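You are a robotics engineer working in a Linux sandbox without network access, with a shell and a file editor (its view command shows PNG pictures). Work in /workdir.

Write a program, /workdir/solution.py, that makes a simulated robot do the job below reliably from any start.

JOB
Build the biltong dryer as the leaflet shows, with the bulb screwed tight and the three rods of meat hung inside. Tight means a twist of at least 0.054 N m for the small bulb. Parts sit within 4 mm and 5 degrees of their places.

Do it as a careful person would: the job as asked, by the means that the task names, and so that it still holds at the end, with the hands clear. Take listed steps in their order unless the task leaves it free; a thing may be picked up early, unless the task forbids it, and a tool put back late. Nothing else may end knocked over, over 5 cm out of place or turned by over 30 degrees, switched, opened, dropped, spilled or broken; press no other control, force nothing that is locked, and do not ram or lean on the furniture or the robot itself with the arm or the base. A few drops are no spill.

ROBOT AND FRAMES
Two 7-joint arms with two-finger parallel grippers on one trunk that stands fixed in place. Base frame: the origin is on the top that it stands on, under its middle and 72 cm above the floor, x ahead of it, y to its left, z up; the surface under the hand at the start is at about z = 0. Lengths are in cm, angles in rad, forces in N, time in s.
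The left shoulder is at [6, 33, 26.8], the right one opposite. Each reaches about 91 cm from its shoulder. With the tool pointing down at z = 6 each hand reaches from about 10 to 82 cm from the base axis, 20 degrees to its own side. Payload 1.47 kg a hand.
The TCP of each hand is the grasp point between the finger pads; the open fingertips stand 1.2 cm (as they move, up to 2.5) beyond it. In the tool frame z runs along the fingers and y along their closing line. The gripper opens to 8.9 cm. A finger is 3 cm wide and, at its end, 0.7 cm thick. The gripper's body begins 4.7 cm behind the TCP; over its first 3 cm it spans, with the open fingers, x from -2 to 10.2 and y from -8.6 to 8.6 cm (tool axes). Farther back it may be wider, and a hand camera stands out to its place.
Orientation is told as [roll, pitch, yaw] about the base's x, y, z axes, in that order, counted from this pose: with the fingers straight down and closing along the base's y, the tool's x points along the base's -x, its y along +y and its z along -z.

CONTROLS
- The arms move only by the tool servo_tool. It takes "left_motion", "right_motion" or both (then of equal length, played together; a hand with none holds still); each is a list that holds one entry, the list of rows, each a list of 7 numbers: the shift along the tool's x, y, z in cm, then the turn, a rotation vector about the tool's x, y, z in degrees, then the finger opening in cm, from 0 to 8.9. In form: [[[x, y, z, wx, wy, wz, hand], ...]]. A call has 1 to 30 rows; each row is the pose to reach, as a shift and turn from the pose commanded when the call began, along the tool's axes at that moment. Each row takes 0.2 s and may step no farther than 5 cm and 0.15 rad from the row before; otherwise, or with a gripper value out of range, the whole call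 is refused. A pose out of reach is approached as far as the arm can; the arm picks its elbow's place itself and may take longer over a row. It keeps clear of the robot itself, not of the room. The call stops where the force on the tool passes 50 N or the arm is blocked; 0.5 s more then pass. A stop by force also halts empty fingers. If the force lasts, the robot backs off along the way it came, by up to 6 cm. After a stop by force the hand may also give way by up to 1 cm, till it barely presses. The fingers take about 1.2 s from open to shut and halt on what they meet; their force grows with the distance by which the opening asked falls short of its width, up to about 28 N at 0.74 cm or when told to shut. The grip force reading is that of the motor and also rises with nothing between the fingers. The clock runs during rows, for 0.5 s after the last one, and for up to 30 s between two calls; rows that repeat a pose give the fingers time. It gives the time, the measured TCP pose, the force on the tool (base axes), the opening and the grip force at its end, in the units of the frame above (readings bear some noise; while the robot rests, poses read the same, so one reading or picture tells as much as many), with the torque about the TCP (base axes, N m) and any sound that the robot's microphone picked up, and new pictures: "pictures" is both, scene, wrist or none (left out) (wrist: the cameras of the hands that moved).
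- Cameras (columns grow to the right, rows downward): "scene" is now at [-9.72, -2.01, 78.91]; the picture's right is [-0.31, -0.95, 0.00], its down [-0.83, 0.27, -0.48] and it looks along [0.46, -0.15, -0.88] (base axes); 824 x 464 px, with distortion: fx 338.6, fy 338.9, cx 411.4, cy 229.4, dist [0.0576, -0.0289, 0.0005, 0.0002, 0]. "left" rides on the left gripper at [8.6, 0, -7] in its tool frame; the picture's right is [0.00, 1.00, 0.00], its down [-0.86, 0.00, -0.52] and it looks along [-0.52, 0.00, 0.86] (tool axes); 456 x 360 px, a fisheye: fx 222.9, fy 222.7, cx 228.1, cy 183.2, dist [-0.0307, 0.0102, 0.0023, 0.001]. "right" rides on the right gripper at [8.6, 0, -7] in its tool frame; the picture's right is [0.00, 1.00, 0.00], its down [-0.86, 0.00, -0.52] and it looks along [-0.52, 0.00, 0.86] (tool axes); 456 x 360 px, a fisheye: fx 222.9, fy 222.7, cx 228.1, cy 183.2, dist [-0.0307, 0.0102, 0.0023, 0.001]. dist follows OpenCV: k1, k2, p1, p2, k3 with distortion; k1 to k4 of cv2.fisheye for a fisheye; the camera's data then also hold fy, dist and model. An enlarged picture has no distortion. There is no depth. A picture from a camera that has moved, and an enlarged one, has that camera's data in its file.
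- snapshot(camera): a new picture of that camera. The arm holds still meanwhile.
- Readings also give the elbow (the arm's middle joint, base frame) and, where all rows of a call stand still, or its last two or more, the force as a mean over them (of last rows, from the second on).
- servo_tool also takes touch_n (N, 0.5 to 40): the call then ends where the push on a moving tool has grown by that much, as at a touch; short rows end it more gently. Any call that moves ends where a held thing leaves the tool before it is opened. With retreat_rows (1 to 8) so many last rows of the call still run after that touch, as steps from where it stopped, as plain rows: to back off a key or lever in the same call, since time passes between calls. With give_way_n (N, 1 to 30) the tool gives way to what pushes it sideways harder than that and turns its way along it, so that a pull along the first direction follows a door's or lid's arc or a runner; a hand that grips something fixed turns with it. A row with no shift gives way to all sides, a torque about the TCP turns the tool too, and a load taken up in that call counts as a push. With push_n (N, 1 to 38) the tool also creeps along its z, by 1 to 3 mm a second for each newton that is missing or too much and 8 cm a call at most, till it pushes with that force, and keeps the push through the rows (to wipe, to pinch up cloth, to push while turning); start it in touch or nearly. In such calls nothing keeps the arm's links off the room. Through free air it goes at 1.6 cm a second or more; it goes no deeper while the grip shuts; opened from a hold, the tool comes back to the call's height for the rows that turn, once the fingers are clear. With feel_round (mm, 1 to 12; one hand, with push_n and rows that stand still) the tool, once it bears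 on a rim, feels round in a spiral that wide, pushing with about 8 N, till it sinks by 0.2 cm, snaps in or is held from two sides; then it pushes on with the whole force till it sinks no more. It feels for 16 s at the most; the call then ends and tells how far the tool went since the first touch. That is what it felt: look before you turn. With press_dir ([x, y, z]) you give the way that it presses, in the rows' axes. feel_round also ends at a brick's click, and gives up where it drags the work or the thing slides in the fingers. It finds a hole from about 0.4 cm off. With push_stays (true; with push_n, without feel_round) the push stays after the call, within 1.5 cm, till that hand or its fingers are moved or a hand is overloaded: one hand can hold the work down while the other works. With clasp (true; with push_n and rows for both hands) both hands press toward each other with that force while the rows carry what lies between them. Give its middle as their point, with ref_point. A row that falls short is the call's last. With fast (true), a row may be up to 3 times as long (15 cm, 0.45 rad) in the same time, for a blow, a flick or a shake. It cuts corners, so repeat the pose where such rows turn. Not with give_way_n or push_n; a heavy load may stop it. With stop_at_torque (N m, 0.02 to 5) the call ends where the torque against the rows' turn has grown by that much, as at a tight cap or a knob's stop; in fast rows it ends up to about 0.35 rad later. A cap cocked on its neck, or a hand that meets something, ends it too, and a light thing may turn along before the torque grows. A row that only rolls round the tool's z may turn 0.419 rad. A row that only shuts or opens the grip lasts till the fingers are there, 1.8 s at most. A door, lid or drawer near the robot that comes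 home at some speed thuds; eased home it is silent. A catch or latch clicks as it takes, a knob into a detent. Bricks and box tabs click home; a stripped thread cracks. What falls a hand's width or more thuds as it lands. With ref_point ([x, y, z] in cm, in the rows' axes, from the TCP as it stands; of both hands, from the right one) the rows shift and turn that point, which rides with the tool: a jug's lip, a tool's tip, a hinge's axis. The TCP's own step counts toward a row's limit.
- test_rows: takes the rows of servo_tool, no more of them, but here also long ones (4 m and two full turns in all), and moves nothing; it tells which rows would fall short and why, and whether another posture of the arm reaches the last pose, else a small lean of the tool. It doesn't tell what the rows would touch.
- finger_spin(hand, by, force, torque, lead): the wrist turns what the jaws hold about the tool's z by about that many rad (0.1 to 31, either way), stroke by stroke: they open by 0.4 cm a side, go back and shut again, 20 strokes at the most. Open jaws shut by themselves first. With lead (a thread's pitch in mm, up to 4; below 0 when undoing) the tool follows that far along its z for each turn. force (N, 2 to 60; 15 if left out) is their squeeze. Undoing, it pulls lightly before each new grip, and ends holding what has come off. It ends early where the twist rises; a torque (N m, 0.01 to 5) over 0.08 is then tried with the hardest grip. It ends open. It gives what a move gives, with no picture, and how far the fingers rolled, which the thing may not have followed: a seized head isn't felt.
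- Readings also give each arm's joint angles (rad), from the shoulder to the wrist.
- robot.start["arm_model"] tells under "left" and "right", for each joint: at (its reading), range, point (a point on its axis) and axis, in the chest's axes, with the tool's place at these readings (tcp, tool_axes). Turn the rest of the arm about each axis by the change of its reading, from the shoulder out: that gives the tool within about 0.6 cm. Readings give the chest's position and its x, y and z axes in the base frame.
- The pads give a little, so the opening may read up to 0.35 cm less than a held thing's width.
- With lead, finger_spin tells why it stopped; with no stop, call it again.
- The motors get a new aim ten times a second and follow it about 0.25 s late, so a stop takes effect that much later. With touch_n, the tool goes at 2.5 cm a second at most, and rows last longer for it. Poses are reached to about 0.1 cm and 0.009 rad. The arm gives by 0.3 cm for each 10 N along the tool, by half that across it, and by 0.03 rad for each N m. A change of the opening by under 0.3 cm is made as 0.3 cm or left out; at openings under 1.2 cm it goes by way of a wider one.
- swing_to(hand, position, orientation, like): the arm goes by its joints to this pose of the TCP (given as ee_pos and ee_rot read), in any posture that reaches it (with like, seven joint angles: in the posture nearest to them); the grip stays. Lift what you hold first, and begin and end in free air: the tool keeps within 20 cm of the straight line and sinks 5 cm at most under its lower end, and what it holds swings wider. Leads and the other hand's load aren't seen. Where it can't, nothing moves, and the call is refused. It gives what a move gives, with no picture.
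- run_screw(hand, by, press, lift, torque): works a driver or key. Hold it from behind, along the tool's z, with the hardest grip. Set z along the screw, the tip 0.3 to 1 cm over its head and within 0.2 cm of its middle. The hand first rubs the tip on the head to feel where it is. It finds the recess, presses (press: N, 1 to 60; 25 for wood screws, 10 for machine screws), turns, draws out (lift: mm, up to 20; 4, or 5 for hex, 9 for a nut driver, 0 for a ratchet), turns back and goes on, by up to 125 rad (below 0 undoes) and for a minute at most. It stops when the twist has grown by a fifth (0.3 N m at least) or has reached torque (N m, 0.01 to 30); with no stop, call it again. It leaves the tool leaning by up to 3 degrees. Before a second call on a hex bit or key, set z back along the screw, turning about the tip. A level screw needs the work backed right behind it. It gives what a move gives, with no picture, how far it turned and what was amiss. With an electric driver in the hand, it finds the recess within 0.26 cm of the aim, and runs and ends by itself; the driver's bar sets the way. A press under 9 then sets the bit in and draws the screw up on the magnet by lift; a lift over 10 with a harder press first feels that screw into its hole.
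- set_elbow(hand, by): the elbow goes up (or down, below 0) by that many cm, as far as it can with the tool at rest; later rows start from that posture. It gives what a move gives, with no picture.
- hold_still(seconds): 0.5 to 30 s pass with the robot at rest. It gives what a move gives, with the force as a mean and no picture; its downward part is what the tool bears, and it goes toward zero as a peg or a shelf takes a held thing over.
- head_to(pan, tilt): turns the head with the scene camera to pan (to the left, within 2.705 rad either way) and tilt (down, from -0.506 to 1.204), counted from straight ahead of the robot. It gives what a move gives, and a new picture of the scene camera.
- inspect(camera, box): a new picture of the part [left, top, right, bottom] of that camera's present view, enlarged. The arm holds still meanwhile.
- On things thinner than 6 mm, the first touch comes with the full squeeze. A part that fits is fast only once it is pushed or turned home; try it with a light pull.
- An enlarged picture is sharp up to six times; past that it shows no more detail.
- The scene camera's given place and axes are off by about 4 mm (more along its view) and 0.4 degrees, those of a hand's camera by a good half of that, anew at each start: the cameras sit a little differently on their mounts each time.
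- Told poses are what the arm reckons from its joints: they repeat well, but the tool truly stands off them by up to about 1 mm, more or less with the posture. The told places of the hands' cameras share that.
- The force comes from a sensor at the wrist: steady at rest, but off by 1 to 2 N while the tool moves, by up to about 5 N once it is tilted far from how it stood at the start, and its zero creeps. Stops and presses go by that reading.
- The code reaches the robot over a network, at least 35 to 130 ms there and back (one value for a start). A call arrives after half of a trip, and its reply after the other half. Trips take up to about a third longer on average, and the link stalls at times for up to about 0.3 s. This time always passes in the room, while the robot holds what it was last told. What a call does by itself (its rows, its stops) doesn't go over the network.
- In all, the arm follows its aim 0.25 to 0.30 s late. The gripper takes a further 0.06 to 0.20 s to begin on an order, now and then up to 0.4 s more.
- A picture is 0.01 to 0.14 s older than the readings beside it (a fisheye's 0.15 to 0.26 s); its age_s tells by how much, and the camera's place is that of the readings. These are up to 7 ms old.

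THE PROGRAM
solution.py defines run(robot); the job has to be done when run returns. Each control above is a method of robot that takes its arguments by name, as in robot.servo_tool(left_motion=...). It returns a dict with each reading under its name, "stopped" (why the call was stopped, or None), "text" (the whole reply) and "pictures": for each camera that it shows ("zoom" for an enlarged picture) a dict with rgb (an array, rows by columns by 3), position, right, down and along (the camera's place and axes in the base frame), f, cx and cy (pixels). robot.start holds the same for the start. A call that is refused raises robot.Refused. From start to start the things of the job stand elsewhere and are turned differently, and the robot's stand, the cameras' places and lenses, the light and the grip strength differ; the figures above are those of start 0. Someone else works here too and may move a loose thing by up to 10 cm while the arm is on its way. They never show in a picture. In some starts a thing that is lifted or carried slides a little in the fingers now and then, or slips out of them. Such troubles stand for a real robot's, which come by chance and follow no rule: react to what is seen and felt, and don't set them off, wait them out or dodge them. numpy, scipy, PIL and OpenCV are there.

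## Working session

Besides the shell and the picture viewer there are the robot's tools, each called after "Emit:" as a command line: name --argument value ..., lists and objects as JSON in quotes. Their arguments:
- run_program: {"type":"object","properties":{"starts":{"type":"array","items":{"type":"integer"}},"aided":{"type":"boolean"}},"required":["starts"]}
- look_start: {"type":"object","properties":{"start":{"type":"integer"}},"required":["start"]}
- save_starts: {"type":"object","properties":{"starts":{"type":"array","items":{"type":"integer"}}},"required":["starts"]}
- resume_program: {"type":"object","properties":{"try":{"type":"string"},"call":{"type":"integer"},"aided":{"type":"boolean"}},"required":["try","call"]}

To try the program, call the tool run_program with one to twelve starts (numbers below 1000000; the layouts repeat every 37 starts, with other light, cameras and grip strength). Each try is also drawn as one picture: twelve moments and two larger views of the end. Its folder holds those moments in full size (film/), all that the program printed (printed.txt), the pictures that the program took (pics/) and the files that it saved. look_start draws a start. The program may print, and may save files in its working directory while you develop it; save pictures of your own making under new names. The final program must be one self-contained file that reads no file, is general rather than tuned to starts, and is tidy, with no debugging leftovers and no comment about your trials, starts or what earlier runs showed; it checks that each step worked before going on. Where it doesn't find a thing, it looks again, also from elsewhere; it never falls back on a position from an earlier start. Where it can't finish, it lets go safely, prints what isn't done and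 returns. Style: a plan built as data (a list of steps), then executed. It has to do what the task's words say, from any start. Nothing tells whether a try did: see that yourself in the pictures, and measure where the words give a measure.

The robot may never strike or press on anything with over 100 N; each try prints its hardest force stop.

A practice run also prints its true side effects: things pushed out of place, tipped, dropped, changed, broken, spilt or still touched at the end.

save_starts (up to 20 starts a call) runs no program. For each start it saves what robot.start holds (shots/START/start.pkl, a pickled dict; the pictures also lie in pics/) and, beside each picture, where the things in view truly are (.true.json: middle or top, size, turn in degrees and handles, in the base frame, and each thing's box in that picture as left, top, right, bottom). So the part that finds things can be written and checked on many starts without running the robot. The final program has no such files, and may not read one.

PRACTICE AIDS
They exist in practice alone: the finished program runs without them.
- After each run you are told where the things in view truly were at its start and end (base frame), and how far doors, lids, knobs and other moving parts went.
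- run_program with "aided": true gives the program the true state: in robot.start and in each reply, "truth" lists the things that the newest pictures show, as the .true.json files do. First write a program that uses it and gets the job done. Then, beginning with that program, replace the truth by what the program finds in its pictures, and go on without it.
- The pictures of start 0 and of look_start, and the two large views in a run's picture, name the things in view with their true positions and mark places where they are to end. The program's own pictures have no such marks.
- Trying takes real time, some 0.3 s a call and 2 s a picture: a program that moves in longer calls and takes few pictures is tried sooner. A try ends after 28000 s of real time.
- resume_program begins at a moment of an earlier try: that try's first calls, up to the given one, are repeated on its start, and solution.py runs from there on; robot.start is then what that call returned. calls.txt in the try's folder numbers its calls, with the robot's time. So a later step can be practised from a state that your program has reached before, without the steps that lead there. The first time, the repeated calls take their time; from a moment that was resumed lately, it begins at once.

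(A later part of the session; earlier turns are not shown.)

```bash
cd /workdir && cat src/27_kit.py src/30_seeing.py
```

```text
# ---------------------------------------------------------------- the kit's parts, each standing on z = 0

MAT = 0.7
DECK = 2.4
POCKET_Y, SLOT_Y, GROOVE, NOTCH = 6.8, 11.51, 5.5, 3.2
BOARD_TOP, NOTCH_DEPTH = 14.8, 1.4


def base_shape():
    shape = Shape(1.0)
    shape.box(7.58, 13.4, 0.1, DECK)
    shape.solids = [block(7.58, 13.4, 0, DECK - 0.25)]
    for side in (-1, 1):
        for y, half_x, half_y in ((POCKET_Y, 4.575, 2.875), (SLOT_Y, 6.55, 0.635)):
            shape.loop(rectangle(half_x + 0.2, half_y + 0.2, DECK, y=side * y))
            shape.loop(rectangle(half_x, half_y, DECK - 0.22, y=side * y), INWARD)
    shape.lathe((2.22, DECK), (2.22, 2.8), (2.08, 3.0))
    shape.lathe((1.3, 3.0), (1.3, 4.4))
    for radius, z, facing in ((2.22, DECK, SIDEWAYS), (2.22, 2.8, None), (1.3, 4.4, None), (0.84, 4.4, None)):
        shape.ring(radius, z, facing)
    shape.paint(WOOD, rectangle(6, 2, DECK))
    shape.paint(GREY, circle(1.6, DECK + 0.6, 4))
    return shape


def bulb_shape():
    shape = Shape(0.4)
    shape.lathe((0.25, 0), (0.68, 0.3), (0.68, 1.35))
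    shape.lathe((0.88, 1.35), (1.28, 2.05), (1.28, 3.85), (0.63, 4.9))
    for radius, z, facing in ((1.28, 2.05, SIDEWAYS), (1.28, 3.85, AWAY), (0.63, 4.9, (-1, -0.3))):
        shape.ring(radius, z, facing)
    shape.paint(GREY, circle(0.7, 4.0, 4))
    return shape


def guard_shape():
    shape = Shape(0.7)
    shape.lathe((2.57, 0), (2.57, 6.1), (2.28, 6.6))
    for radius, z, facing in ((2.57, 0.1, SIDEWAYS), (2.57, 1.2, SIDEWAYS), (2.57, 5.62, SIDEWAYS), (2.28, 6.6, None)):
        shape.ring(radius, z, facing)
    shape.paint(GREY, circle(1.5, 6.6, 6))
    return shape


def dish_shape():
    shape = Shape(0.8)
    shape.loop(rectangle(4.5, 2.8, 0.4, corner=0.78), SIDEWAYS)
    shape.loop(rectangle(4.5, 2.8, 2.6, corner=0.78))
    shape.loop(rectangle(4.3, 2.6, 2.6, corner=0.58))
    shape.paint(GREY, rectangle(3.5, 1.8, 2.6) + rectangle(1.2, 1.8, 2.6))
    shape.solids = [block(4.3, 2.6, 0, 0.2)]
    for side in (-1, 1):
        shape.solids += [block(4.2, 0.1, 0, 2.6, y=side * 2.7), block(0.1, 2.5, 0, 2.6, x=side * 4.4)]
    return shape


def board_shape():
    """Its grooves face -x."""
    shape, top, seat = Shape(0.7), BOARD_TOP, BOARD_TOP - NOTCH_DEPTH
    for side in (-1, 1):
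        inner, near, far, end = (side * y for y in (NOTCH + 0.74, GROOVE - 0.185, GROOVE + 0.185, 6.48))
        shape.loop([(0.6, inner, top), (0.6, end, top), (-0.6, end, top), (-0.6, far, top), (-0.06, far, top),
                    (-0.06, near, top), (-0.6, near, top), (-0.6, inner, top)])
        shape.loop(rectangle(0.6, NOTCH / 2 - 0.74, top, y=side * NOTCH / 2))
        shape.solids += [block(0.6, NOTCH / 2 - 0.74, seat, top, y=side * NOTCH / 2),
                         block(0.6, abs(end - inner) / 2, seat, top, y=(end + inner) / 2)]
        for y in (near, far):
            shape.line((-0.6, y, 0), (-0.6, y, top), (-1, 0, 0))
        x = side * 0.6
        for y in (-6.48, 6.48):
            shape.line((x, y, 0), (x, y, top))
        for y in (-NOTCH, 0, NOTCH):
            notch = [(x, y + across, z) for across, z in ((-0.74, top), (-0.46, top - 0.45), (-0.46, seat),
                                                          (0.46, seat), (0.46, top - 0.45), (0.74, top))]
            for start, stop in zip(notch, notch[1:]):
                shape.line(start, stop, (side, 0, 0))
    shape.loop(rectangle(0.6, 6.48, 0), SIDEWAYS)
    shape.solids.append(block(0.6, 6.48, 0, seat))
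    shape.paint(WOOD, [(0, y, top) for y in (-4.8, -1.6, 1.6, 4.8)])
    return shape


def pane_shape():
    shape = Shape(1.0)
    shape.box(0.4, 10.66, 11.92, 13.4)
    for side in (-1, 1):
        for y, half in ((10.66, 0.4), (11.35, 0.15)):
            for x in np.linspace(-half, half, 5)[:-1]:
                shape.line((x, side * y, 13.4), (x + half / 2, side * y, 13.4))
        for x in (-0.15, 0.15):
            shape.line((x, side * 11.35, 0), (x, side * 11.35, 13.4), (0, side, 0))
        shape.line((0, side * 11.35, 0), (0, side * 11.35, 13.4), (0, -side, 0))
    shape.line((0, -11.35, 0), (0, 11.35, 0), (0, 0, 1))
    shape.paint(WOOD, [(0, y, 13.4) for y in (-9, -3, 3, 9)])
    shape.solids.append(block(0.15, 11.35, 0, 13.4, glass=True))
    return shape


ROD_AXIS = 9.6


def rod_shape():
    shape, frame = Shape(1.0), shift(z=ROD_AXIS) @ turn(x=PI / 2)
    shape.lathe((0.4, -12), (0.4, 12), frame=frame)
    for side in (-1, 1):
        for radius, y in ((0.4, 12), (0.5, 8.4), (0.5, 5.3)):
            shape.loop(list(apply(frame, circle(radius, side * y, 8))))
        shape.solids += [block(0.45, 0.95, 0, 8.0, y=side * y) for y in (5.3, 8.4)]
    shape.paint(GREY, [(0, y, ROD_AXIS) for y in (-9, -3, 3, 9)])
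    return shape


def lid_shape():
    shape = Shape(1.0)
    shape.box(7.4, 13.0, 0, 1.6)
    shape.lathe((2.75, 1.6), (2.75, 3.2))
    for radius, z, facing in ((2.75, 1.6, SIDEWAYS), (2.75, 3.2, None), (2.33, 3.2, None)):
        shape.ring(radius, z, facing)
    shape.paint(WOOD, rectangle(6, 11, 1.6) + rectangle(5, 4, 1.6))
    shape.paint((-0.1, 0.4), circle(2.2, 3.2, 8))
    return shape


def fan_shape():
    shape = Shape(0.7)
    shape.lathe((2.15, 0), (2.15, 1.35))
    shape.lathe((2.79, 1.35), (2.79, 2.85), (2.6, 3.0))
    for radius, z, facing in ((2.15, 0, SIDEWAYS), (2.79, 1.35, SIDEWAYS), (2.79, 2.82, AWAY)):
        shape.ring(radius, z, facing)
    for radius in (2.42, 1.83, 1.4, 0.96, 0.57):
        shape.ring(radius, 3.0)
    shape.paint((-0.1, 0.15), circle(1.5, 3.0, 6))
    return shape


def rack_shape():
    shape = Shape(1.5)
    shape.box(16.3, 13.8, 0, MAT)
    shape.box(8.4, 12.7, MAT, 3.1, x=7.9)
    shape.solids.append(block(1.2, 1.2, MAT, 2.1, x=-4.4, y=-4.0))
    shape.paint(BLUE, rectangle(6, 12, MAT, x=-8) + rectangle(2, 6, MAT, x=-8) + rectangle(5, 10, 3.1, x=8))
    return shape


def stand_shape():
    shape = Shape(1.5)
    shape.box(16.1, 13.4, 0, MAT)
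    for side in (-1, 1):
        shape.box(6.0, 0.6, MAT, 14.2, x=9.2, y=side * SLOT_Y)
    shape.paint(BLUE, rectangle(2.1, SLOT_Y, 14.2, x=9.2) + rectangle(5, 1.5, MAT, x=9.2) + rectangle(6, 9, MAT, x=-4))
    return shape


def leaflet_shape():
    shape = Shape(2.0)
    face = [(-9.6, 21.1, 0.2), (-9.6, -21.1, 0.2), (5.7, -21.1, 26.5), (5.7, 21.1, 26.5)]
    shape.loop(face)
    shape.paint(GREY, [(0.58 * z - 9.6, y, z) for z in (2, 13, 24) for y in range(-19, 20, 4)])
    shape.solids.append(Solid(face + rectangle(9.6, 21.1, 0)))
    return shape
# ---------------------------------------------------------------- fitting shapes to pictures

NEAR = (0.12, 0.08, 0.05, 0.03, 0.0, 0.0)
WIDE = (0.6, 0.45, 0.3, 0.2) + NEAR
FIXED = (0,) * 6


class Estimate:
    """A pose that a fit may adjust. Spread is its doubt along and about its own axes; 0 holds an axis fixed."""

    def __init__(self, pose, spread=FIXED):
        self.pose = pose
        self.doubt(spread)

    def doubt(self, spread):
        self.prior, self.spread = self.pose, np.array(spread, float)


class Body(Estimate):
    def __init__(self, shape, pose, spread=FIXED):
        super().__init__(pose, spread)
        self.shape = shape

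    def placed(self):
        return [(self.pose, solid) for solid in self.shape.solids]


class Picture:
    """The camera's true pose is the told one, corrected by its mount and by the slack of this one standpoint."""

    def __init__(self, data, mount, slack=None, screens=()):
        self.data, self.mount, self.screens = data, mount, list(screens)
        self.slack = slack or Estimate(np.eye(4))
        axes = Rotation.from_matrix(np.array([data['right'], data['down'], data['along']]).T).as_matrix()
        self.told = make_pose(data['position'], axes)
        self.rgb = np.asarray(data['rgb'], np.float32)
        self.smoothed = {}

    @property
    def pose(self):
        return self.told @ self.mount.pose @ self.slack.pose

    def pixels(self, local):
        """Pixels of points in the camera's axes."""
        data, depth = self.data, np.maximum(local[..., 2], 1e-3)
        x, y = local[..., 0] / depth, local[..., 1] / depth
        if data.get('model') == 'fisheye':
            radius = np.maximum(np.hypot(x, y), 1e-9)
            angle = np.arctan(radius)
            scale = angle * np.polyval(np.r_[data['dist'][::-1], 1], angle ** 2) / radius
            x, y = x * scale, y * scale
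        elif data.get('model') == 'radial':
            k1, k2, p1, p2, k3 = data['dist']
            square = np.minimum(x * x + y * y, 2.5)
            scale = np.polyval([k3, k2, k1, 1], square)
            x, y = (x * scale + 2 * p1 * x * y + p2 * (square + 2 * x * x),
                    y * scale + 2 * p2 * x * y + p1 * (square + 2 * y * y))
        return np.stack([data['f'] * x + data['cx'], data.get('fy', data['f']) * y + data['cy']], axis=-1) - PIXEL_ORIGIN

    def project(self, points):
        return self.pixels(apply(inverse(self.pose), points))

    def within(self, pixels, margin=3):
        rows, columns = self.rgb.shape[:2]
        inside = ((pixels > margin) & (pixels < (columns - margin, rows - margin))).all(axis=-1)
        if self.data.get('model') == 'fisheye':
            inside &= np.linalg.norm(pixels - (self.data['cx'], self.data['cy']), axis=-1) < 0.49 * columns
        return inside

    def shows(self, points, solids=()):
        eye = self.pose[:3, 3]
        seen, rays = self.within(self.project(points)), unit(points - eye)
        for pose, solid in itertools.chain(self.screens, solids):
            middle = apply(pose, solid.middle) - eye
            near = np.flatnonzero(seen & ((rays @ middle) ** 2 > middle @ middle - solid.radius ** 2))
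            if len(near) and not solid.glass:
                back = inverse(pose)
                seen[near] = ~solid.hides(apply(back, points[near]), apply(back, eye))
        return seen

    def sample(self, pixels, blur=0.6):
        blur = round(blur * 2) / 2
        if blur not in self.smoothed:
            self.smoothed[blur] = cv2.GaussianBlur(self.rgb, (0, 0), blur)
        grid = pixels.reshape(len(pixels), -1, 2).astype(np.float32)
        values = cv2.remap(self.smoothed[blur], grid, None, cv2.INTER_LINEAR, borderMode=cv2.BORDER_REPLICATE)
        return values.reshape(*pixels.shape[:-1], 3)


class Trace:
    """The edge pieces of one body in one picture, and how they move across themselves with the poses."""

    def __init__(self, body, picture, solids):
        self.body, self.picture = body, picture
        to_camera = inverse(picture.pose) @ body.pose
        middles, halves = body.shape.edges(inverse(to_camera)[:3, 3])
        span = picture.project(apply(body.pose, middles + halves)) - picture.project(apply(body.pose, middles - halves))
        keep = picture.shows(apply(body.pose, middles), solids) & (np.linalg.norm(span, axis=1) > 1.2)
        self.points, self.span = middles[keep], span[keep]
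        local = apply(to_camera, self.points)
        self.pixels = picture.pixels(local)
        self.normal = unit(self.span[:, ::-1] * (1, -1))
        slope = np.stack([((picture.pixels(local + step) - self.pixels) * self.normal).sum(axis=1)
                          for step in np.eye(3) * 1e-3], axis=1) / 1e-3
        own = slope @ to_camera[:3, :3]
        self.by_body = np.hstack([own, np.cross(self.points, own)])
        self.by_camera = -np.hstack([slope, np.cross(local, slope)])
        self.scale = np.linalg.norm(slope, axis=1)
        self.noise = np.hypot(0.35, 0.025 * self.scale)

    def profiles(self, reach, step):
        """Offsets across the pieces (px) and the picture's edge strength there, from 0 to 1."""
        count = math.ceil(reach / step) + 2
        offsets = np.arange(-count, count + 1) * step
        along = np.linspace(-0.4, 0.4, 7)[None, None, :, None] * self.span[:, None, None, :]
        across = offsets[None, :, None, None] * self.normal[:, None, None, :]
        colour = self.picture.sample(self.pixels[:, None, None, :] + across + along, max(0.6, 0.7 * step)).mean(axis=2)
        change = np.linalg.norm(colour[:, 2:] - colour[:, :-2], axis=2) / (2 * step) * max(1.0, step)
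        change *= 160 / (colour[:, 1:-1].mean(axis=2) + 60)
        return offsets[1:-1], change ** 2 / (change ** 2 + FAINT_EDGE ** 2) * (0.75 + 0.25 * change / (change + 25))

    def match(self, reach):
        """For each piece the offset (px) of the likeliest edge within about reach cm, and its strength."""
        width = np.maximum(reach * self.scale, 2 * self.noise)
        step = max(0.5, float(np.median(width)) / 8)
        offsets, strength = self.profiles(2 * float(np.percentile(width, 80)), step)
        before, at, after = strength[:, :-2], strength[:, 1:-1], strength[:, 2:]
        peak = (at >= before) & (at > after)
        place = offsets[1:-1] + step * 0.5 * (before - after) / np.minimum(before - 2 * at + after, -1e-9)
        best = np.argmax(peak * at * np.exp(-0.5 * (np.where(peak, place, 0) / width[:, None]) ** 2), axis=1)
        rows = np.arange(len(best))
        return np.where(peak, place, 0)[rows, best], (peak * at)[rows, best], width


def traces(bodies, pictures, scenery=()):
    solids = [entry for body in (*bodies, *scenery) for entry in body.placed()]
    found = [Trace(body, picture, solids) for body in bodies for picture in pictures]
    return [trace for trace in found if len(trace.points)]


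def adjust(bodies, pictures, scenery=(), reaches=NEAR):
    """Moves every free estimate so that the bodies' edges lie on the pictures' edges."""
    free = {id(e): e for e in (*bodies, *(p.mount for p in pictures), *(p.slack for p in pictures)) if e.spread.any()}
    column = {key: 6 * k for k, key in enumerate(free)}
    if not free:
        return
    stiffness = np.concatenate([1 / np.maximum(e.spread, 1e-6) ** 2 for e in free.values()])
    for reach in reaches:
        slopes, offsets, strengths, widths, noises = [], [], [], [], []
        for trace in traces(bodies, pictures, scenery):
            slope = np.zeros((len(trace.points), len(stiffness)))
            for estimate, part in ((trace.body, trace.by_body), (trace.picture.mount, trace.by_camera),
                                   (trace.picture.slack, trace.by_camera)):
                if id(estimate) in column:
                    slope[:, column[id(estimate)]:column[id(estimate)] + 6] = part
            for store, value in zip((slopes, offsets, strengths, widths, noises), (slope, *trace.match(reach), trace.noise)):
                store.append(value)
        if not slopes:
            return
        slope = np.vstack(slopes)
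        offset, strength, width, noise = map(np.concatenate, (offsets, strengths, widths, noises))
        pull = np.concatenate([difference(e.pose, e.prior) for e in free.values()])
        change = np.zeros(len(stiffness))
        for tight in (1.0, 0.7, 0.5, 0.5):
            miss = (offset - slope @ change) / np.maximum(width * tight, noise)
            weight = strength / (1 + miss ** 2 / 2) ** 2 / (2 * noise) ** 2
            change = np.linalg.solve(slope.T @ (slope * weight[:, None]) + np.diag(stiffness),
                                     slope.T @ (weight * offset) + stiffness * pull)
        for key, estimate in free.items():
            estimate.pose = nudged(estimate.pose, change[column[key]:column[key] + 6])


def support(body, pictures, scenery=()):
    """The share of the body's edge pieces in view that lie on an edge, and their number."""
    hits = []
    for trace in traces([body], pictures, scenery):
        offset, strength, _ = trace.match(0.0)
        hits += list((np.abs(offset) < 1.6 * trace.noise) & (strength > 0.35))
    return (float(np.mean(hits)) if hits else 0.0), len(hits)


def likely_changes(found, slopes, spans, count):
    """The changes within the spans that put most pieces on edges, best first."""
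    steps = 11 if np.count_nonzero(spans) > 2 else 16
    axes = [np.linspace(-span, span, 2 * steps + 1) if span else [0.0] for span in spans]
    grid = np.stack(np.meshgrid(*axes, indexing='ij'), axis=-1)
    score = np.zeros(grid.shape[:-1])
    for trace, slope in zip(found, slopes):
        travel = np.abs(slope) @ spans
        step = max(0.7, float(np.median(travel)) / steps / 3)
        offsets, strength = trace.profiles(min(float(travel.max()), 60 * step), step)
        strength = ndimage.uniform_filter1d(ndimage.maximum_filter1d(strength, 3, axis=1), 3, axis=1)
        index = np.clip(np.rint((grid.astype(np.float32) @ slope.T.astype(np.float32) - offsets[0]) / step), 0, len(offsets) - 1)
        score += strength[np.arange(len(slope)), index.astype(int)].sum(axis=-1)
    peaks = np.flatnonzero(score == ndimage.maximum_filter(score, 3))
    return grid.reshape(-1, 6)[peaks[np.argsort(-score.ravel()[peaks])[:count]]]


def locate(body, pictures, spans, scenery=(), tries=3):
    """Searches round the body's pose, up to the spans along its own axes, and fits it. Returns its support."""
    spans, start = np.array(spans, float), body.pose
    found = traces([body], pictures, scenery)
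    changes = [np.zeros(6)]
    if found and spans.any():
        changes += list(likely_changes(found, [trace.by_body for trace in found], spans, tries))
    results = []
    for change in changes:
        body.pose = nudged(start, change)
        adjust([body], pictures, scenery)
        share, pieces = support(body, pictures, scenery)
        moved = np.abs(difference(start, body.pose))[spans > 0] / spans[spans > 0]
        results.append((share * pieces / (pieces + 12), min(1.0, np.linalg.norm(moved)), body.pose))
    share, _, body.pose = max(results, key=lambda result: result[0] - 0.04 * result[1])
    return share


class TopView:
    """The pictures laid on the level z: their colours, and their edges as strength and twice the direction."""

    def __init__(self, pictures, solids, xs, ys, z):
        points = np.stack(np.broadcast_arrays(xs[:, None], ys[None, :], z), axis=-1)
        self.layers, self.views, edges = [], np.full(points.shape[:2], 0.5), 0j
        for picture in pictures:
            rays = picture.pose[:3, 3] - points
            seen = unit(rays)[..., 2] > 0.55
            seen[seen] = picture.shows(points[seen], solids)
            if seen.any():
                per_cell = picture.data['f'] * (xs[1] - xs[0]) / np.median(np.linalg.norm(rays[seen], axis=1))
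                colour = picture.sample(picture.project(points), max(0.6, 0.4 * per_cell))
                along_x, along_y = np.gradient(colour, axis=(0, 1))
                change = ((along_y - 1j * along_x) ** 2).sum(axis=2) * (160 / (colour.mean(axis=2) + 60)) ** 2
                edges = edges + seen * change / (np.abs(change) + CLEAR_EDGE ** 2)
                self.layers.append((seen, (colour[..., 2] - colour[..., 0]) / (colour[..., 2] + colour[..., 0] + 10)))
                self.views += seen
        self.edges = (edges / self.views).astype(np.complex64)

    def tinted(self, tint):
        inside = sum(seen * np.clip(0.5 + np.minimum(cool - tint[0], tint[1] - cool) / 0.06, 0, 1) for seen, cool in self.layers)
        return (inside / self.views).astype(np.float32)


def search(shape, pictures, scenery, area, floor, turns, count):
    """Scores and poses at which the shape's upper side fits the pictures best. It repeats so often in a full turn."""
    middles, halves = shape.edges(np.array([0, 0, 1e4]))
    level = np.abs(halves[:, 2]) < 1e-6
    middles, directions = middles[level], unit(halves[level, :2]) @ (1, 1j)
    radius = np.linalg.norm(shape.corners[:, :2], axis=1).max()
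    cell = 0.3 if radius < 8 else 0.5
    rim = math.ceil(radius / cell) + 1
    xs, ys = (np.arange(low - rim * cell, high + rim * cell, cell) for low, high in area)
    rows, columns = len(xs) - 2 * rim, len(ys) - 2 * rim
    solids = [entry for body in scenery for entry in body.placed()]
    view = functools.cache(lambda z: TopView(pictures, solids, xs, ys, floor + z))
    tinted = functools.cache(lambda z, tint: view(z).tinted(tint))

    def under(field, point, spin):
        place = complex(*point[:2]) * spin / cell
        return field[rim + round(place.real):, rim + round(place.imag):][:rows, :columns]

    best, best_yaw = np.zeros((rows, columns)), np.zeros((rows, columns))
    for yaw in np.arange(0, 2 * PI / turns, 1.5 * cell / radius) if turns else [0.0]:
        spin = np.exp(1j * yaw)
        edges = sum(under(view(round(2 * point[2]) / 2).edges, point, spin) * complex(direction * spin).conjugate() ** 2
                    for point, direction in zip(middles, directions)).real / len(middles)
        colours = sum(under(tinted(round(point[2]), tint), point, spin) for tint, point in shape.patches) / len(shape.patches)
        best_yaw[edges * colours > best] = yaw
        best = np.maximum(best, edges * colours)
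    peaks = np.argwhere((best == ndimage.maximum_filter(best, 7)) & (best > 0))
    peaks = sorted(peaks, key=lambda peak: -best[tuple(peak)])[:count]
    return [(best[i, j], shift(xs[rim + i], ys[rim + j], floor) @ turn(z=best_yaw[i, j])) for i, j in peaks]
```

```bash
cd /workdir && cat src/40_hand.py src/45_kinds.py
```

```text
# ---------------------------------------------------------------- cameras and arms

class Camera:
    def __init__(self, robot, name, doubt):
        self.robot, self.name = robot, name
        self.mount = Estimate(np.eye(4), doubt)
        self.lens = Picture(robot.start['pictures'][name], self.mount)
        self.told = self.lens.told

    def box_round(self, points):
        """The box of the present view that holds the points."""
        rows, columns = self.lens.rgb.shape[:2]
        size = np.array([columns, rows])
        pixels = np.clip(self.lens.pixels(apply(inverse(self.told @ self.mount.pose), points)), 0, size)
        half = np.maximum(np.ptp(pixels, axis=0) / 2, size / 12)
        middle = np.clip((pixels.min(axis=0) + pixels.max(axis=0)) / 2, half, size - half)
        return [int(value) for value in (*(middle - half), *(middle + half))]

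    def point(self, pan, tilt_down):
        """Turns the head that carries this camera."""
        self.told = Picture(self.robot.head_to(pan=pan, tilt=tilt_down)['pictures'][self.name], self.mount).told

    def take(self, points=None, screens=()):
        """A picture of the whole view, or one enlarged round the points."""
        if points is None:
            data = self.robot.snapshot(camera=self.name)['pictures'][self.name]
        else:
            data = self.robot.inspect(camera=self.name, box=self.box_round(points))['pictures']['zoom']
        return Picture(data, self.mount, None, screens)


class Hand:
    """One arm with its gripper. Its aim is the pose last commanded, its pose the one measured."""

    def __init__(self, robot, side):
        self.robot, self.side = robot, side
        self.outward = 1 if side == 'left' else -1
        self.shoulder = np.array([6.0, 33.0 * self.outward])
        self.camera = Camera(robot, side, (0.25, 0.25, 0.3, 0.005, 0.005, 0.005))
        self.camera_place = inverse(self.told_pose(robot.start)) @ self.camera.told
        self.opening = OPEN
        self.read(robot.start)
        self.aim = self.pose

    def told_pose(self, reply):
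        rotation = Rotation.from_euler('xyz', reply[self.side + '_ee_rot']).as_matrix()
        return make_pose(reply[self.side + '_ee_pos'], rotation) @ DOWN

    def read(self, reply):
        self.reply = reply
        self.pose = self.told_pose(reply)
        self.camera.told = self.pose @ self.camera_place
        self.force = np.array(reply[self.side + '_contact_force'])
        self.torque = np.array(reply[self.side + '_ft_torque'])
        self.width = reply[self.side + '_grip_width']
        self.joints = reply[self.side + '_joint angles']
        self.elbow = np.array(reply[self.side + '_elbow'])

    def placed(self):
        return [(self.pose, solid) for solid in gripper_solids(round(float(np.clip(self.width, 0, OPEN)), 1))]

    def arm(self):
        """The hand, the forearm and the upper arm as solids."""
        ball = np.array(circle(6, 0, 8) + circle(4, 4.5, 8) + circle(4, -4.5, 8))
        links = [Solid(np.vstack([ball + self.elbow, ball + end])) for end in (apply(self.pose, (0, 0, -28)), (*self.shoulder, 27))]
        return self.placed() + [(np.eye(4), link) for link in links]

    def motion(self, poses):
        rows, last = [], np.zeros(3)
        for pose in poses:
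            change = difference(self.aim, pose)
            last = min(change[3:], change[3:] - 2 * PI * unit(change[3:]), key=lambda vector: np.linalg.norm(vector - last))
            rows.append([*map(float, change[:3]), *map(float, np.degrees(last)), float(self.opening)])
        return {self.side + '_motion': [rows]}

    def follow(self, poses, **options):
        """Moves through the poses; returns whether nothing stopped the hand."""
        for first in range(0, len(poses), 30):
            batch = poses[first:first + 30]
            self.read(self.robot.servo_tool(**self.motion(batch), **options))
            error = difference(batch[-1], self.pose)
            stopped = self.reply['stopped'] or any('out of reach' in key for key in self.reply)
            strayed = np.linalg.norm(error[:3]) > 0.15 or np.linalg.norm(error[3:]) > 0.01
            self.aim = self.pose if stopped or strayed else nudged(batch[-1], 0.3 * error)
            if stopped:
                return False
        return True

    def line(self, goal, step=3.0, **options):
        return self.follow(straight(self.aim, goal, step), **options)

    def grip(self, opening):
        self.opening = opening
        self.follow([self.aim])

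    def polar(self, pose):
        """Bearing and radius from the shoulder, height, the wrist's roll and the two leans."""
        x, y = pose[:2, 3] - self.shoulder
        bearing, yaw = math.atan2(y, x), heading(pose @ inverse(DOWN))
        leans = rotvec(pose @ inverse(DOWN) @ turn(z=-yaw))[:2]
        return np.array([bearing, math.hypot(x, y), pose[2, 3], (yaw - bearing) % (2 * PI), *leans])

    def strain(self, pose):
        """How awkward a pose is for the wrist and the shoulder; infinite where it is hopeless."""
        roll = self.polar(pose)[3]
        radius = np.linalg.norm(apply(pose, (0, 0, -25))[:2] - self.shoulder)
        if min(roll, 2 * PI - roll) < 0.3 or not 19 < radius < 76:
            return math.inf
        return 1.5 * max(0.0, abs(roll - PI) - 2.1) + 0.15 * max(0.0, 26 - radius, radius - 68)

    def sweep(self, start, goal):
        """Poses round the shoulder from start to goal that never roll the wrist through its stop."""
        first, last = self.polar(start), self.polar(goal)
        if np.linalg.norm(start[:2, 3] - self.aim[:2, 3]) < 12 and np.allclose(start[:3, :3], self.aim[:3, :3], atol=0.05):
            roll = PI + self.outward * self.joints[6]
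            first[3] = roll + wrap(first[3] - roll)
        span = last - first
        count = max(1, math.ceil(max(math.hypot(span[0] * max(first[1], last[1]), span[1], span[2]) / 4.0,
                                     math.hypot(span[0] + span[3], span[4], span[5]) / 0.13)))
        poses = []
        for bearing, radius, z, roll, lean_x, lean_y in first + np.outer(np.arange(1, count + 1) / count, span):
            place = self.shoulder + radius * np.array([math.cos(bearing), math.sin(bearing)])
            poses.append(shift(*place, z) @ turn(lean_x, lean_y) @ turn(z=bearing + roll) @ DOWN)
        return poses

    def way(self, start, goal, height, lead):
        """Straight up to the height, lead cm towards the goal, on round the shoulder, and straight down."""
        above_start, above_goal = (shift(z=height - pose[2, 3]) @ pose for pose in (start, goal))
        ahead = shift(*lead * unit(above_goal[:3, 3] - above_start[:3, 3])) @ above_start
        across = straight(above_start, ahead, 4.0) + self.sweep(ahead, above_goal)
        return straight(start, above_start, 4.0) + [above_start], across, [above_goal] + straight(above_goal, goal, 4.0)

    def reaches(self, poses):
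        picks = np.unique(np.linspace(0, len(poses) - 1, 30).round().astype(int))
        reply = self.robot.test_rows(**self.motion([poses[k] for k in picks]))
        if 'every row is in reach' not in reply['text']: print('   no reach:', str([v for k, v in reply.items() if 'short' in k])[:150])  #DBG
        return 'every row is in reach' in reply['text']


def viewing_pose(target, bearing, elevation, reach):
    """The tool's pose that puts its camera on that bearing and elevation from the target, clear of the fingers."""
    eye = np.add(target, reach * np.array([math.cos(bearing) * math.cos(elevation),
                                           math.sin(bearing) * math.cos(elevation), math.sin(elevation)]))
    return shift(*eye) @ tool_pose((0, 0, 0), bearing + PI, elevation - 1.25) @ shift(-8.6, 0, 7)


# ---------------------------------------------------------------- kinds of things

FLAT = (1, 1, 0.05, 0.002, 0.002, 0.05)
LOOSE = (1, 1, 0.4, 0.12, 0.12, 0.1)
SEATED = (0.4, 0.4, 0.15, 0.02, 0.02, 0.02)


@dataclass(eq=False)
class Kind:
    """turns is how often the shape repeats in a full turn (0: round); a holder has contents, with their poses in it."""
    name: str
    shape: Shape
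    turns: int
    doubt: tuple
    floor: float = 0.0
    contents: tuple = ()

    def likenesses(self):
        """The turns that leave such a thing looking the same."""
        count = self.turns or 24
        return [turn(z=2 * PI * k / count) for k in range(count)]


BASE = Kind('base', base_shape(), 2, FLAT)
BULB = Kind('bulb', bulb_shape(), 0, SEATED)
GUARD = Kind('guard', guard_shape(), 0, LOOSE, MAT / 2)
DISH = Kind('dish', dish_shape(), 2, LOOSE, MAT / 2)
BOARD = Kind('end board', board_shape(), 1, SEATED)
PANE = Kind('pane', pane_shape(), 2, SEATED)
ROD = Kind('rod', rod_shape(), 2, (0.4, 0.4, 0.15, 0.02, 0, 0.02))
LID = Kind('lid', lid_shape(), 2, (1, 1, 0.4, 0.04, 0.04, 0.1), MAT)
FAN = Kind('fan', fan_shape(), 0, LOOSE, MAT / 2)
LEAFLET = Kind('leaflet', leaflet_shape(), 1, FLAT)
RACK = Kind('rack', rack_shape(), 1, FLAT, contents=(
    (BULB, shift(-4.4, -4.0, 0.8)), (PANE, shift(1.0, 0, MAT)), (PANE, shift(5.2, 0, MAT)),
    (BOARD, shift(9.6, 0, MAT)), (BOARD, shift(14.2, 0, MAT))))
STAND = Kind('rod stand', stand_shape(), 1, FLAT, contents=tuple((ROD, shift(x, 0, 3.6)) for x in (5.0, 9.2, 13.4)))


class Thing(Body):
    """Its riders stand in or on it and go where it goes. A built-in thing has its place on the base."""

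    def __init__(self, kind, pose=np.eye(4), holder=None):
        super().__init__(kind.shape, pose)
        self.kind, self.holder, self.place, self.lost = kind, holder, None, False
        self.riders = [Thing(member, pose @ seat, self) for member, seat in kind.contents]

    def doubt(self, spread):
        super().doubt(spread)
        if spread is not FIXED and not self.kind.turns:
            self.spread[5] = 0

    @property
    def corners(self):
        return apply(self.pose, self.shape.corners)

    @property
    def group(self):
        return [self] + self.riders

    def whole(self):
        """A stand-in that has the shape of this thing with its riders."""
        stand_in = copy.copy(self)
        stand_in.shape = Shape()
        for member in self.group:
            stand_in.shape.include(member.shape, inverse(self.pose) @ member.pose)
        stand_in.doubt(self.kind.doubt)
        return stand_in

    def move_to(self, pose):
        motion = pose @ inverse(self.pose)
        for member in self.group:
            member.pose = motion @ member.pose

    def ride(self, holder):
        if self.holder:
            self.holder.riders.remove(self)
        if holder:
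            holder.riders.append(self)
        self.holder = holder
```

```bash
cd /workdir && cat src/50_bench.py src/55_plan.py
```

```text
# ---------------------------------------------------------------- the bench: what stands where

TABLE = ((-2, 72), (-78, 78))
SAFE_HEIGHT = 31.0
WALL_BEHIND_STAND = 17.5
SLACK = (0.04, 0.04, 0.04, 0.001, 0.001, 0.001)
WANTED = (RACK, STAND, LEAFLET, LID, FAN, DISH, DISH, GUARD)
# Views for the left hand, mirrored for the right: offset from the base's middle, bearing, elevation, distance.
FIRST_VIEWS = (((0, 0, 2), -1.3, 1.1, 32), ((0, 27, 0), -PI / 2, 1.15, 41), ((20, 36, 0), 0, 1.2, 41),
               ((-2, 38, 0), PI / 2, 1.3, 41), ((0, 0, 2), 1.3, 1.0, 32))
MORE_VIEWS = (((-10, 25, 0), 0, 1.05, 43), ((30, 40, 0), -PI / 2, 1.3, 41), ((5, 55, 0), -0.8, 1.2, 41),
              ((-12, 55, 0), 0, 1.05, 43), ((10, 25, 0), 0.8, 1.3, 41))


class GiveUp(Exception):
    """The job cannot go on."""


class Mishap(Exception):
    """This attempt at a step has failed."""


def robot_mounts():
    shape = Shape()
    for y in (33, -33):
        shape.lathe((6.5, 0), (6.5, 1.2), frame=shift(6, y))
        shape.lathe((4.8, 1.2), (4.8, 32), frame=shift(6, y))
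    shape.lathe((5.2, 0), (5.2, 4.6))
    shape.solids += [block(10, 3, 4.5, 9.2, x=-2.3), Solid(rectangle(2.2, 1.8, 9) + rectangle(2.2, 1.8, 72, x=-13))]
    return Body(shape, np.eye(4))


def as_told(picture):
    """The same picture, with nothing about its camera left to adjust."""
    return Picture(picture.data, Estimate(picture.mount.pose), None, picture.screens)


class Bench:
    def __init__(self, robot):
        self.robot = robot
        self.hands = [Hand(robot, 'left'), Hand(robot, 'right')]
        self.scene = Camera(robot, 'scene', (0.5, 0.5, 1.0, 0.008, 0.008, 0.008))
        self.mounts = robot_mounts()
        self.room = [block(200, 200, -10, 0)]
        self.base = Thing(BASE)
        self.things = []

    def all(self, kind):
        return [thing for thing in self.things if thing.kind is kind]

    def other(self, hand):
        return self.hands[1 - self.hands.index(hand)]

    def scenery(self, *without):
        return [self.mounts] + [thing for thing in self.things if thing not in without]

    def obstacles(self, hand, *without):
        placed = [entry for body in self.scenery(*without) for entry in body.placed()]
        return as_obstacles(placed + self.other(hand).arm() + [(np.eye(4), solid) for solid in self.room])

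    def take(self, camera, points=None):
        return camera.take(points, [entry for hand in self.hands for entry in hand.arm()])

    def routes(self, hand, start, goal, points, obstacles, lowest=0.0):
        """Ways from start to goal on which the points, riding with the tool, pass everything: low and roomy ones first."""
        heights = max(lowest, start[2, 3], goal[2, 3]) + np.arange(0, 36, 3.0)
        for margin, lead in itertools.product((1.5, 0.5), (0.0, 10.0)):
            for height in heights:
                rise, across, fall = hand.way(start, goal, height, lead)
                if clearance(points, across, obstacles, margin + 0.1) > margin:
                    yield rise + across + fall
                    break

    def way_to(self, hand, goal, points, obstacles, lowest=0.0, beyond=()):
        """The first route from here that the arm can make, with the poses beyond it; or None."""
        ways = self.routes(hand, hand.aim, goal, points, obstacles, lowest)
        return next((way for way in itertools.islice(ways, 2) if hand.reaches([*way, *beyond])), None)

    def visit(self, hand, goal):
        """Takes the empty hand to a pose. Returns whether it got there."""
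        way = self.way_to(hand, goal, gripper_skin(hand.opening), self.obstacles(hand), SAFE_HEIGHT)
        if not way: print('   visit not possible', hand.side, where(goal @ inverse(DOWN)))  #DBG
        return bool(way) and hand.follow(way)

    def view(self, hand, offset, bearing, elevation, reach):
        target = self.base.pose[:3, 3] + np.multiply(offset, (1, hand.outward, 1))
        return self.visit(hand, viewing_pose(target, bearing * hand.outward, elevation, reach))

    def park(self, hand):
        """Puts the hand aside, where its camera sees the base between the open fingers."""
        x, y = self.base.pose[:2, 3] + (0, 35 * hand.outward)
        for radius in (28, 32, 37):
            ahead = hand.shoulder[0] + math.sqrt(max(radius ** 2 - (y - hand.shoulder[1]) ** 2, 18 ** 2))
            goal = tool_pose((ahead, y, 36), math.atan2(-35 * hand.outward, x - ahead), -0.35)
            if distance(hand.pose, goal) < 3 and np.linalg.norm(difference(hand.pose, goal)[3:]) < 0.2 or self.visit(hand, goal):
                if hand.opening != OPEN:
                    hand.grip(OPEN)
                return
        raise GiveUp(f'the {hand.side} hand cannot get out of the way')

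    def seek(self, thing, pictures, area=TABLE):
        """Puts the thing where it matches the pictures best, clear of all others. Returns whether it matches anywhere."""
        kind, stand_in, scenery = thing.kind, thing.whole(), self.scenery(*thing.group)
        others = as_obstacles([entry for body in scenery for entry in body.placed()])
        upper = kind.shape.skin[kind.shape.skin[:, 2] > 0.6 * kind.shape.skin[:, 2].max()]
        footprint = np.vstack([upper * (1, 1, share) + (0, 0, 0.8) for share in (0.2, 0.6, 1.0)])
        matches = []
        for score, pose in search(stand_in.shape, pictures, scenery, area, kind.floor, kind.turns, 10):
            if score > 0.05 and len(matches) < 3 and clearance(footprint, [pose], others, 0.0) > -0.05:
                stand_in.pose = pose
                stand_in.doubt(kind.doubt)
                adjust([stand_in], pictures, scenery, WIDE)
                share = locate(stand_in, pictures, (0, 0.15 * kind.shape.corners[:, 1].max(), 0, 0, 0, 0), scenery, 1)
                matches.append((score * share, stand_in.pose))
                print('   cand', kind.name, '%.2f %.2f' % (score, share), where(stand_in.pose))  #DBG
        rating, pose = max(matches, key=lambda match: match[0], default=(0, None))
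        if rating > 0.05:
            thing.move_to(min((pose @ likeness for likeness in kind.likenesses()),
                              key=lambda alike: abs(wrap(heading(alike) - heading(thing.pose)))))
            self.things += [member for member in thing.group if member not in self.things]
        return rating > 0.05

    def find_base(self):
        for pan, tilt_down in ((None, None), (0.0, 1.1), (-0.5, 1.0), (0.5, 1.0)):
            if pan is not None:
                self.scene.point(pan, tilt_down)
            if self.seek(self.base, [as_told(self.take(self.scene))], ((10, 60), (-45, 45))):
                return
        raise GiveUp('the base is nowhere to be seen')

    def calibrate(self, pictures):
        """Finds how the cameras sit on their mounts, from their views of the base."""
        base = self.base
        for picture in pictures:
            seen = base.whole()
            locate(seen, [as_told(picture)], (1.5, 1.5, 0, 0, 0, 0))
            picture.slack = Estimate(np.eye(4), SLACK)
            picture.slack.pose = inverse(picture.told) @ base.pose @ inverse(seen.pose) @ picture.told
        base.doubt(FLAT)
        adjust([base], pictures, (), (0.2, 0.15) + NEAR)
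        print('calib', where(base.pose), [('%.2f' % support(base, [p])[0], np.abs(difference(np.eye(4), p.slack.pose)[:3]).max().round(2).item()) for p in pictures])  #DBG
        for estimate in (base, self.scene.mount, *(hand.camera.mount for hand in self.hands)):
            estimate.doubt(FIXED)

    def tour(self, views):
        """Lets each hand look round its side. Returns the close pictures of the base and the wide ones."""
        close, wide = [], []
        self.park(self.hands[1])
        for hand in self.hands:
            for offset, bearing, elevation, reach in views:
                if self.view(hand, offset, bearing, elevation, reach):
                    if reach < 35:
                        close.append(self.take(hand.camera, self.base.corners))
                    else:
                        wide.append(self.take(hand.camera))
            self.park(hand)
            close.append(self.take(hand.camera, self.base.corners))
        return close + [self.take(self.scene, self.base.corners)], wide + [self.take(self.scene)]

    def survey(self):
        self.find_base()
        close, wide = self.tour(FIRST_VIEWS)
        self.calibrate(close)
        missing = [thing for thing in map(Thing, WANTED) if not self.seek(thing, wide)]
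        for stand in self.all(STAND):
            self.room.append(block(200, 10, 0, 100, y=stand.pose[1, 3] - WALL_BEHIND_STAND - 10))
        if missing:
            wide += self.tour(MORE_VIEWS)[1]
            for thing in missing:
                self.seek(thing, wide)


# ---------------------------------------------------------------- the plan

ALONG, ACROSS = (0, PI), (PI / 2, -PI / 2)
ALL_ROUND = np.arange(24) * PI / 12
LEANS = (0.0, 0.26, -0.26, 0.52, -0.52)


@dataclass
class Hold:
    """The opening before, the width held and the opening after; grips are (cost, the tool's pose in the part's axes)."""
    opening: float
    width: float
    release: float
    grips: list


def pinch(spot, width, yaw, lean=0.0):
    """The tool's pose whose fingers, shut to that width, reach down to the spot."""
    return tool_pose(np.add(spot, (0, 0, finger_reach(width) * math.cos(lean) + 1.55 * abs(math.sin(lean)))), yaw, lean)


def pinches(spot, width, yaws, leans=(0.0,), cost=0.0):
    return [(cost + 2 * abs(lean), pinch(spot, width, yaw, lean)) for yaw in yaws for lean in leans]


HOLDS = {
    BULB: Hold(4.5, 2.56, 4.5, pinches((0, 0, 2.2), 2.56, ALL_ROUND, (0.0, 0.17, -0.17))
               + pinches((0, 0, 3.0), 2.56, ALL_ROUND, cost=1.5)),
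    GUARD: Hold(7.2, 5.05, 6.5, pinches((0, 0, 3.6), 5.05, ALL_ROUND, LEANS)),
    DISH: Hold(2.6, 0.3, 1.6, [grip for side in (-1, 1) for grip in pinches((0, side * 2.7, 1.0), 0.3, ALONG, LEANS)
                               + pinches((side * 4.4, 0, 1.0), 0.3, ACROSS, LEANS, cost=0.3)]),
    BOARD: Hold(3.0, 1.2, 2.6, pinches((0, 0, 11.9), 1.2, ACROSS)),
    PANE: Hold(2.8, 0.8, 2.2, pinches((0, 0, 10.6), 0.8, ACROSS)),
    ROD: Hold(2.0, 0.8, 1.25, [(abs(roll), shift(z=ROD_AXIS) @ turn(y=roll) @ pinch((0, 0, -1.25), 0.8, yaw))
                              for roll in (0, 0.25, -0.25, 0.42, -0.42) for yaw in ACROSS]),
    LID: Hold(7.4, 5.5, 7.0, pinches((0, 0, 1.78), 5.5, ALL_ROUND, LEANS)),
    FAN: Hold(7.5, 5.55, 7.0, pinches((0, 0, 0.95), 5.55, ALL_ROUND, LEANS)),
}


@dataclass
class Step:
    """place is the part's pose on the base. Counted from there, the part comes among others at the height entry, meets
    what takes it at the height mouth, and is in below the height play. guide is the kind of part that takes it, if not
    the base; short is where the fingers must stop; twist is in N m."""
    name: str
    kind: Kind
    place: np.ndarray
    entry: float
    mouth: float
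    play: float = 0.5
    guide: Kind = None
    short: float = 0.0
    twist: float = 0.0


PLAN = [
    Step('screw in the bulb', BULB, shift(z=3.1), 1.3, 1.3, 1.05, twist=0.08),
    Step('set the guard over the bulb', GUARD, shift(z=DECK), 5.8, 0.6, 0.25),
    Step('set the left dish in its pocket', DISH, shift(0, POCKET_Y, 1.0), 1.4, 1.4, 0.75, short=0.45),
    Step('set the right dish in its pocket', DISH, shift(0, -POCKET_Y, 1.0), 1.4, 1.4, 0.75, short=0.45),
    Step('stand the left end board in its slot', BOARD, shift(0, SLOT_Y, 1.0) @ turn(z=PI / 2), 3.0, 1.4),
    Step('stand the right end board in its slot', BOARD, shift(0, -SLOT_Y, 1.0) @ turn(z=-PI / 2), 3.0, 1.4),
    Step('slide the far pane down its grooves', PANE, shift(GROOVE, 0, DECK), 13.4, 13.4, guide=BOARD),
    Step('slide the near pane down its grooves', PANE, shift(-GROOVE, 0, DECK), 13.4, 13.4, guide=BOARD),
    Step('hang the far rod in its notches', ROD, shift(NOTCH, 0, 5.2), 10.6, 1.4, guide=BOARD),
    Step('hang the near rod in its notches', ROD, shift(-NOTCH, 0, 5.2), 10.6, 1.4, guide=BOARD),
    Step('hang the middle rod in its notches', ROD, shift(0, 0, 5.2), 10.6, 1.4, guide=BOARD),
    Step('put on the lid', LID, shift(z=15.1), 0.8, 0.8, guide=BOARD),
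    Step('set the fan in the collar', FAN, shift(z=16.95), 1.35, 1.35, 0.7, guide=LID),
]
```

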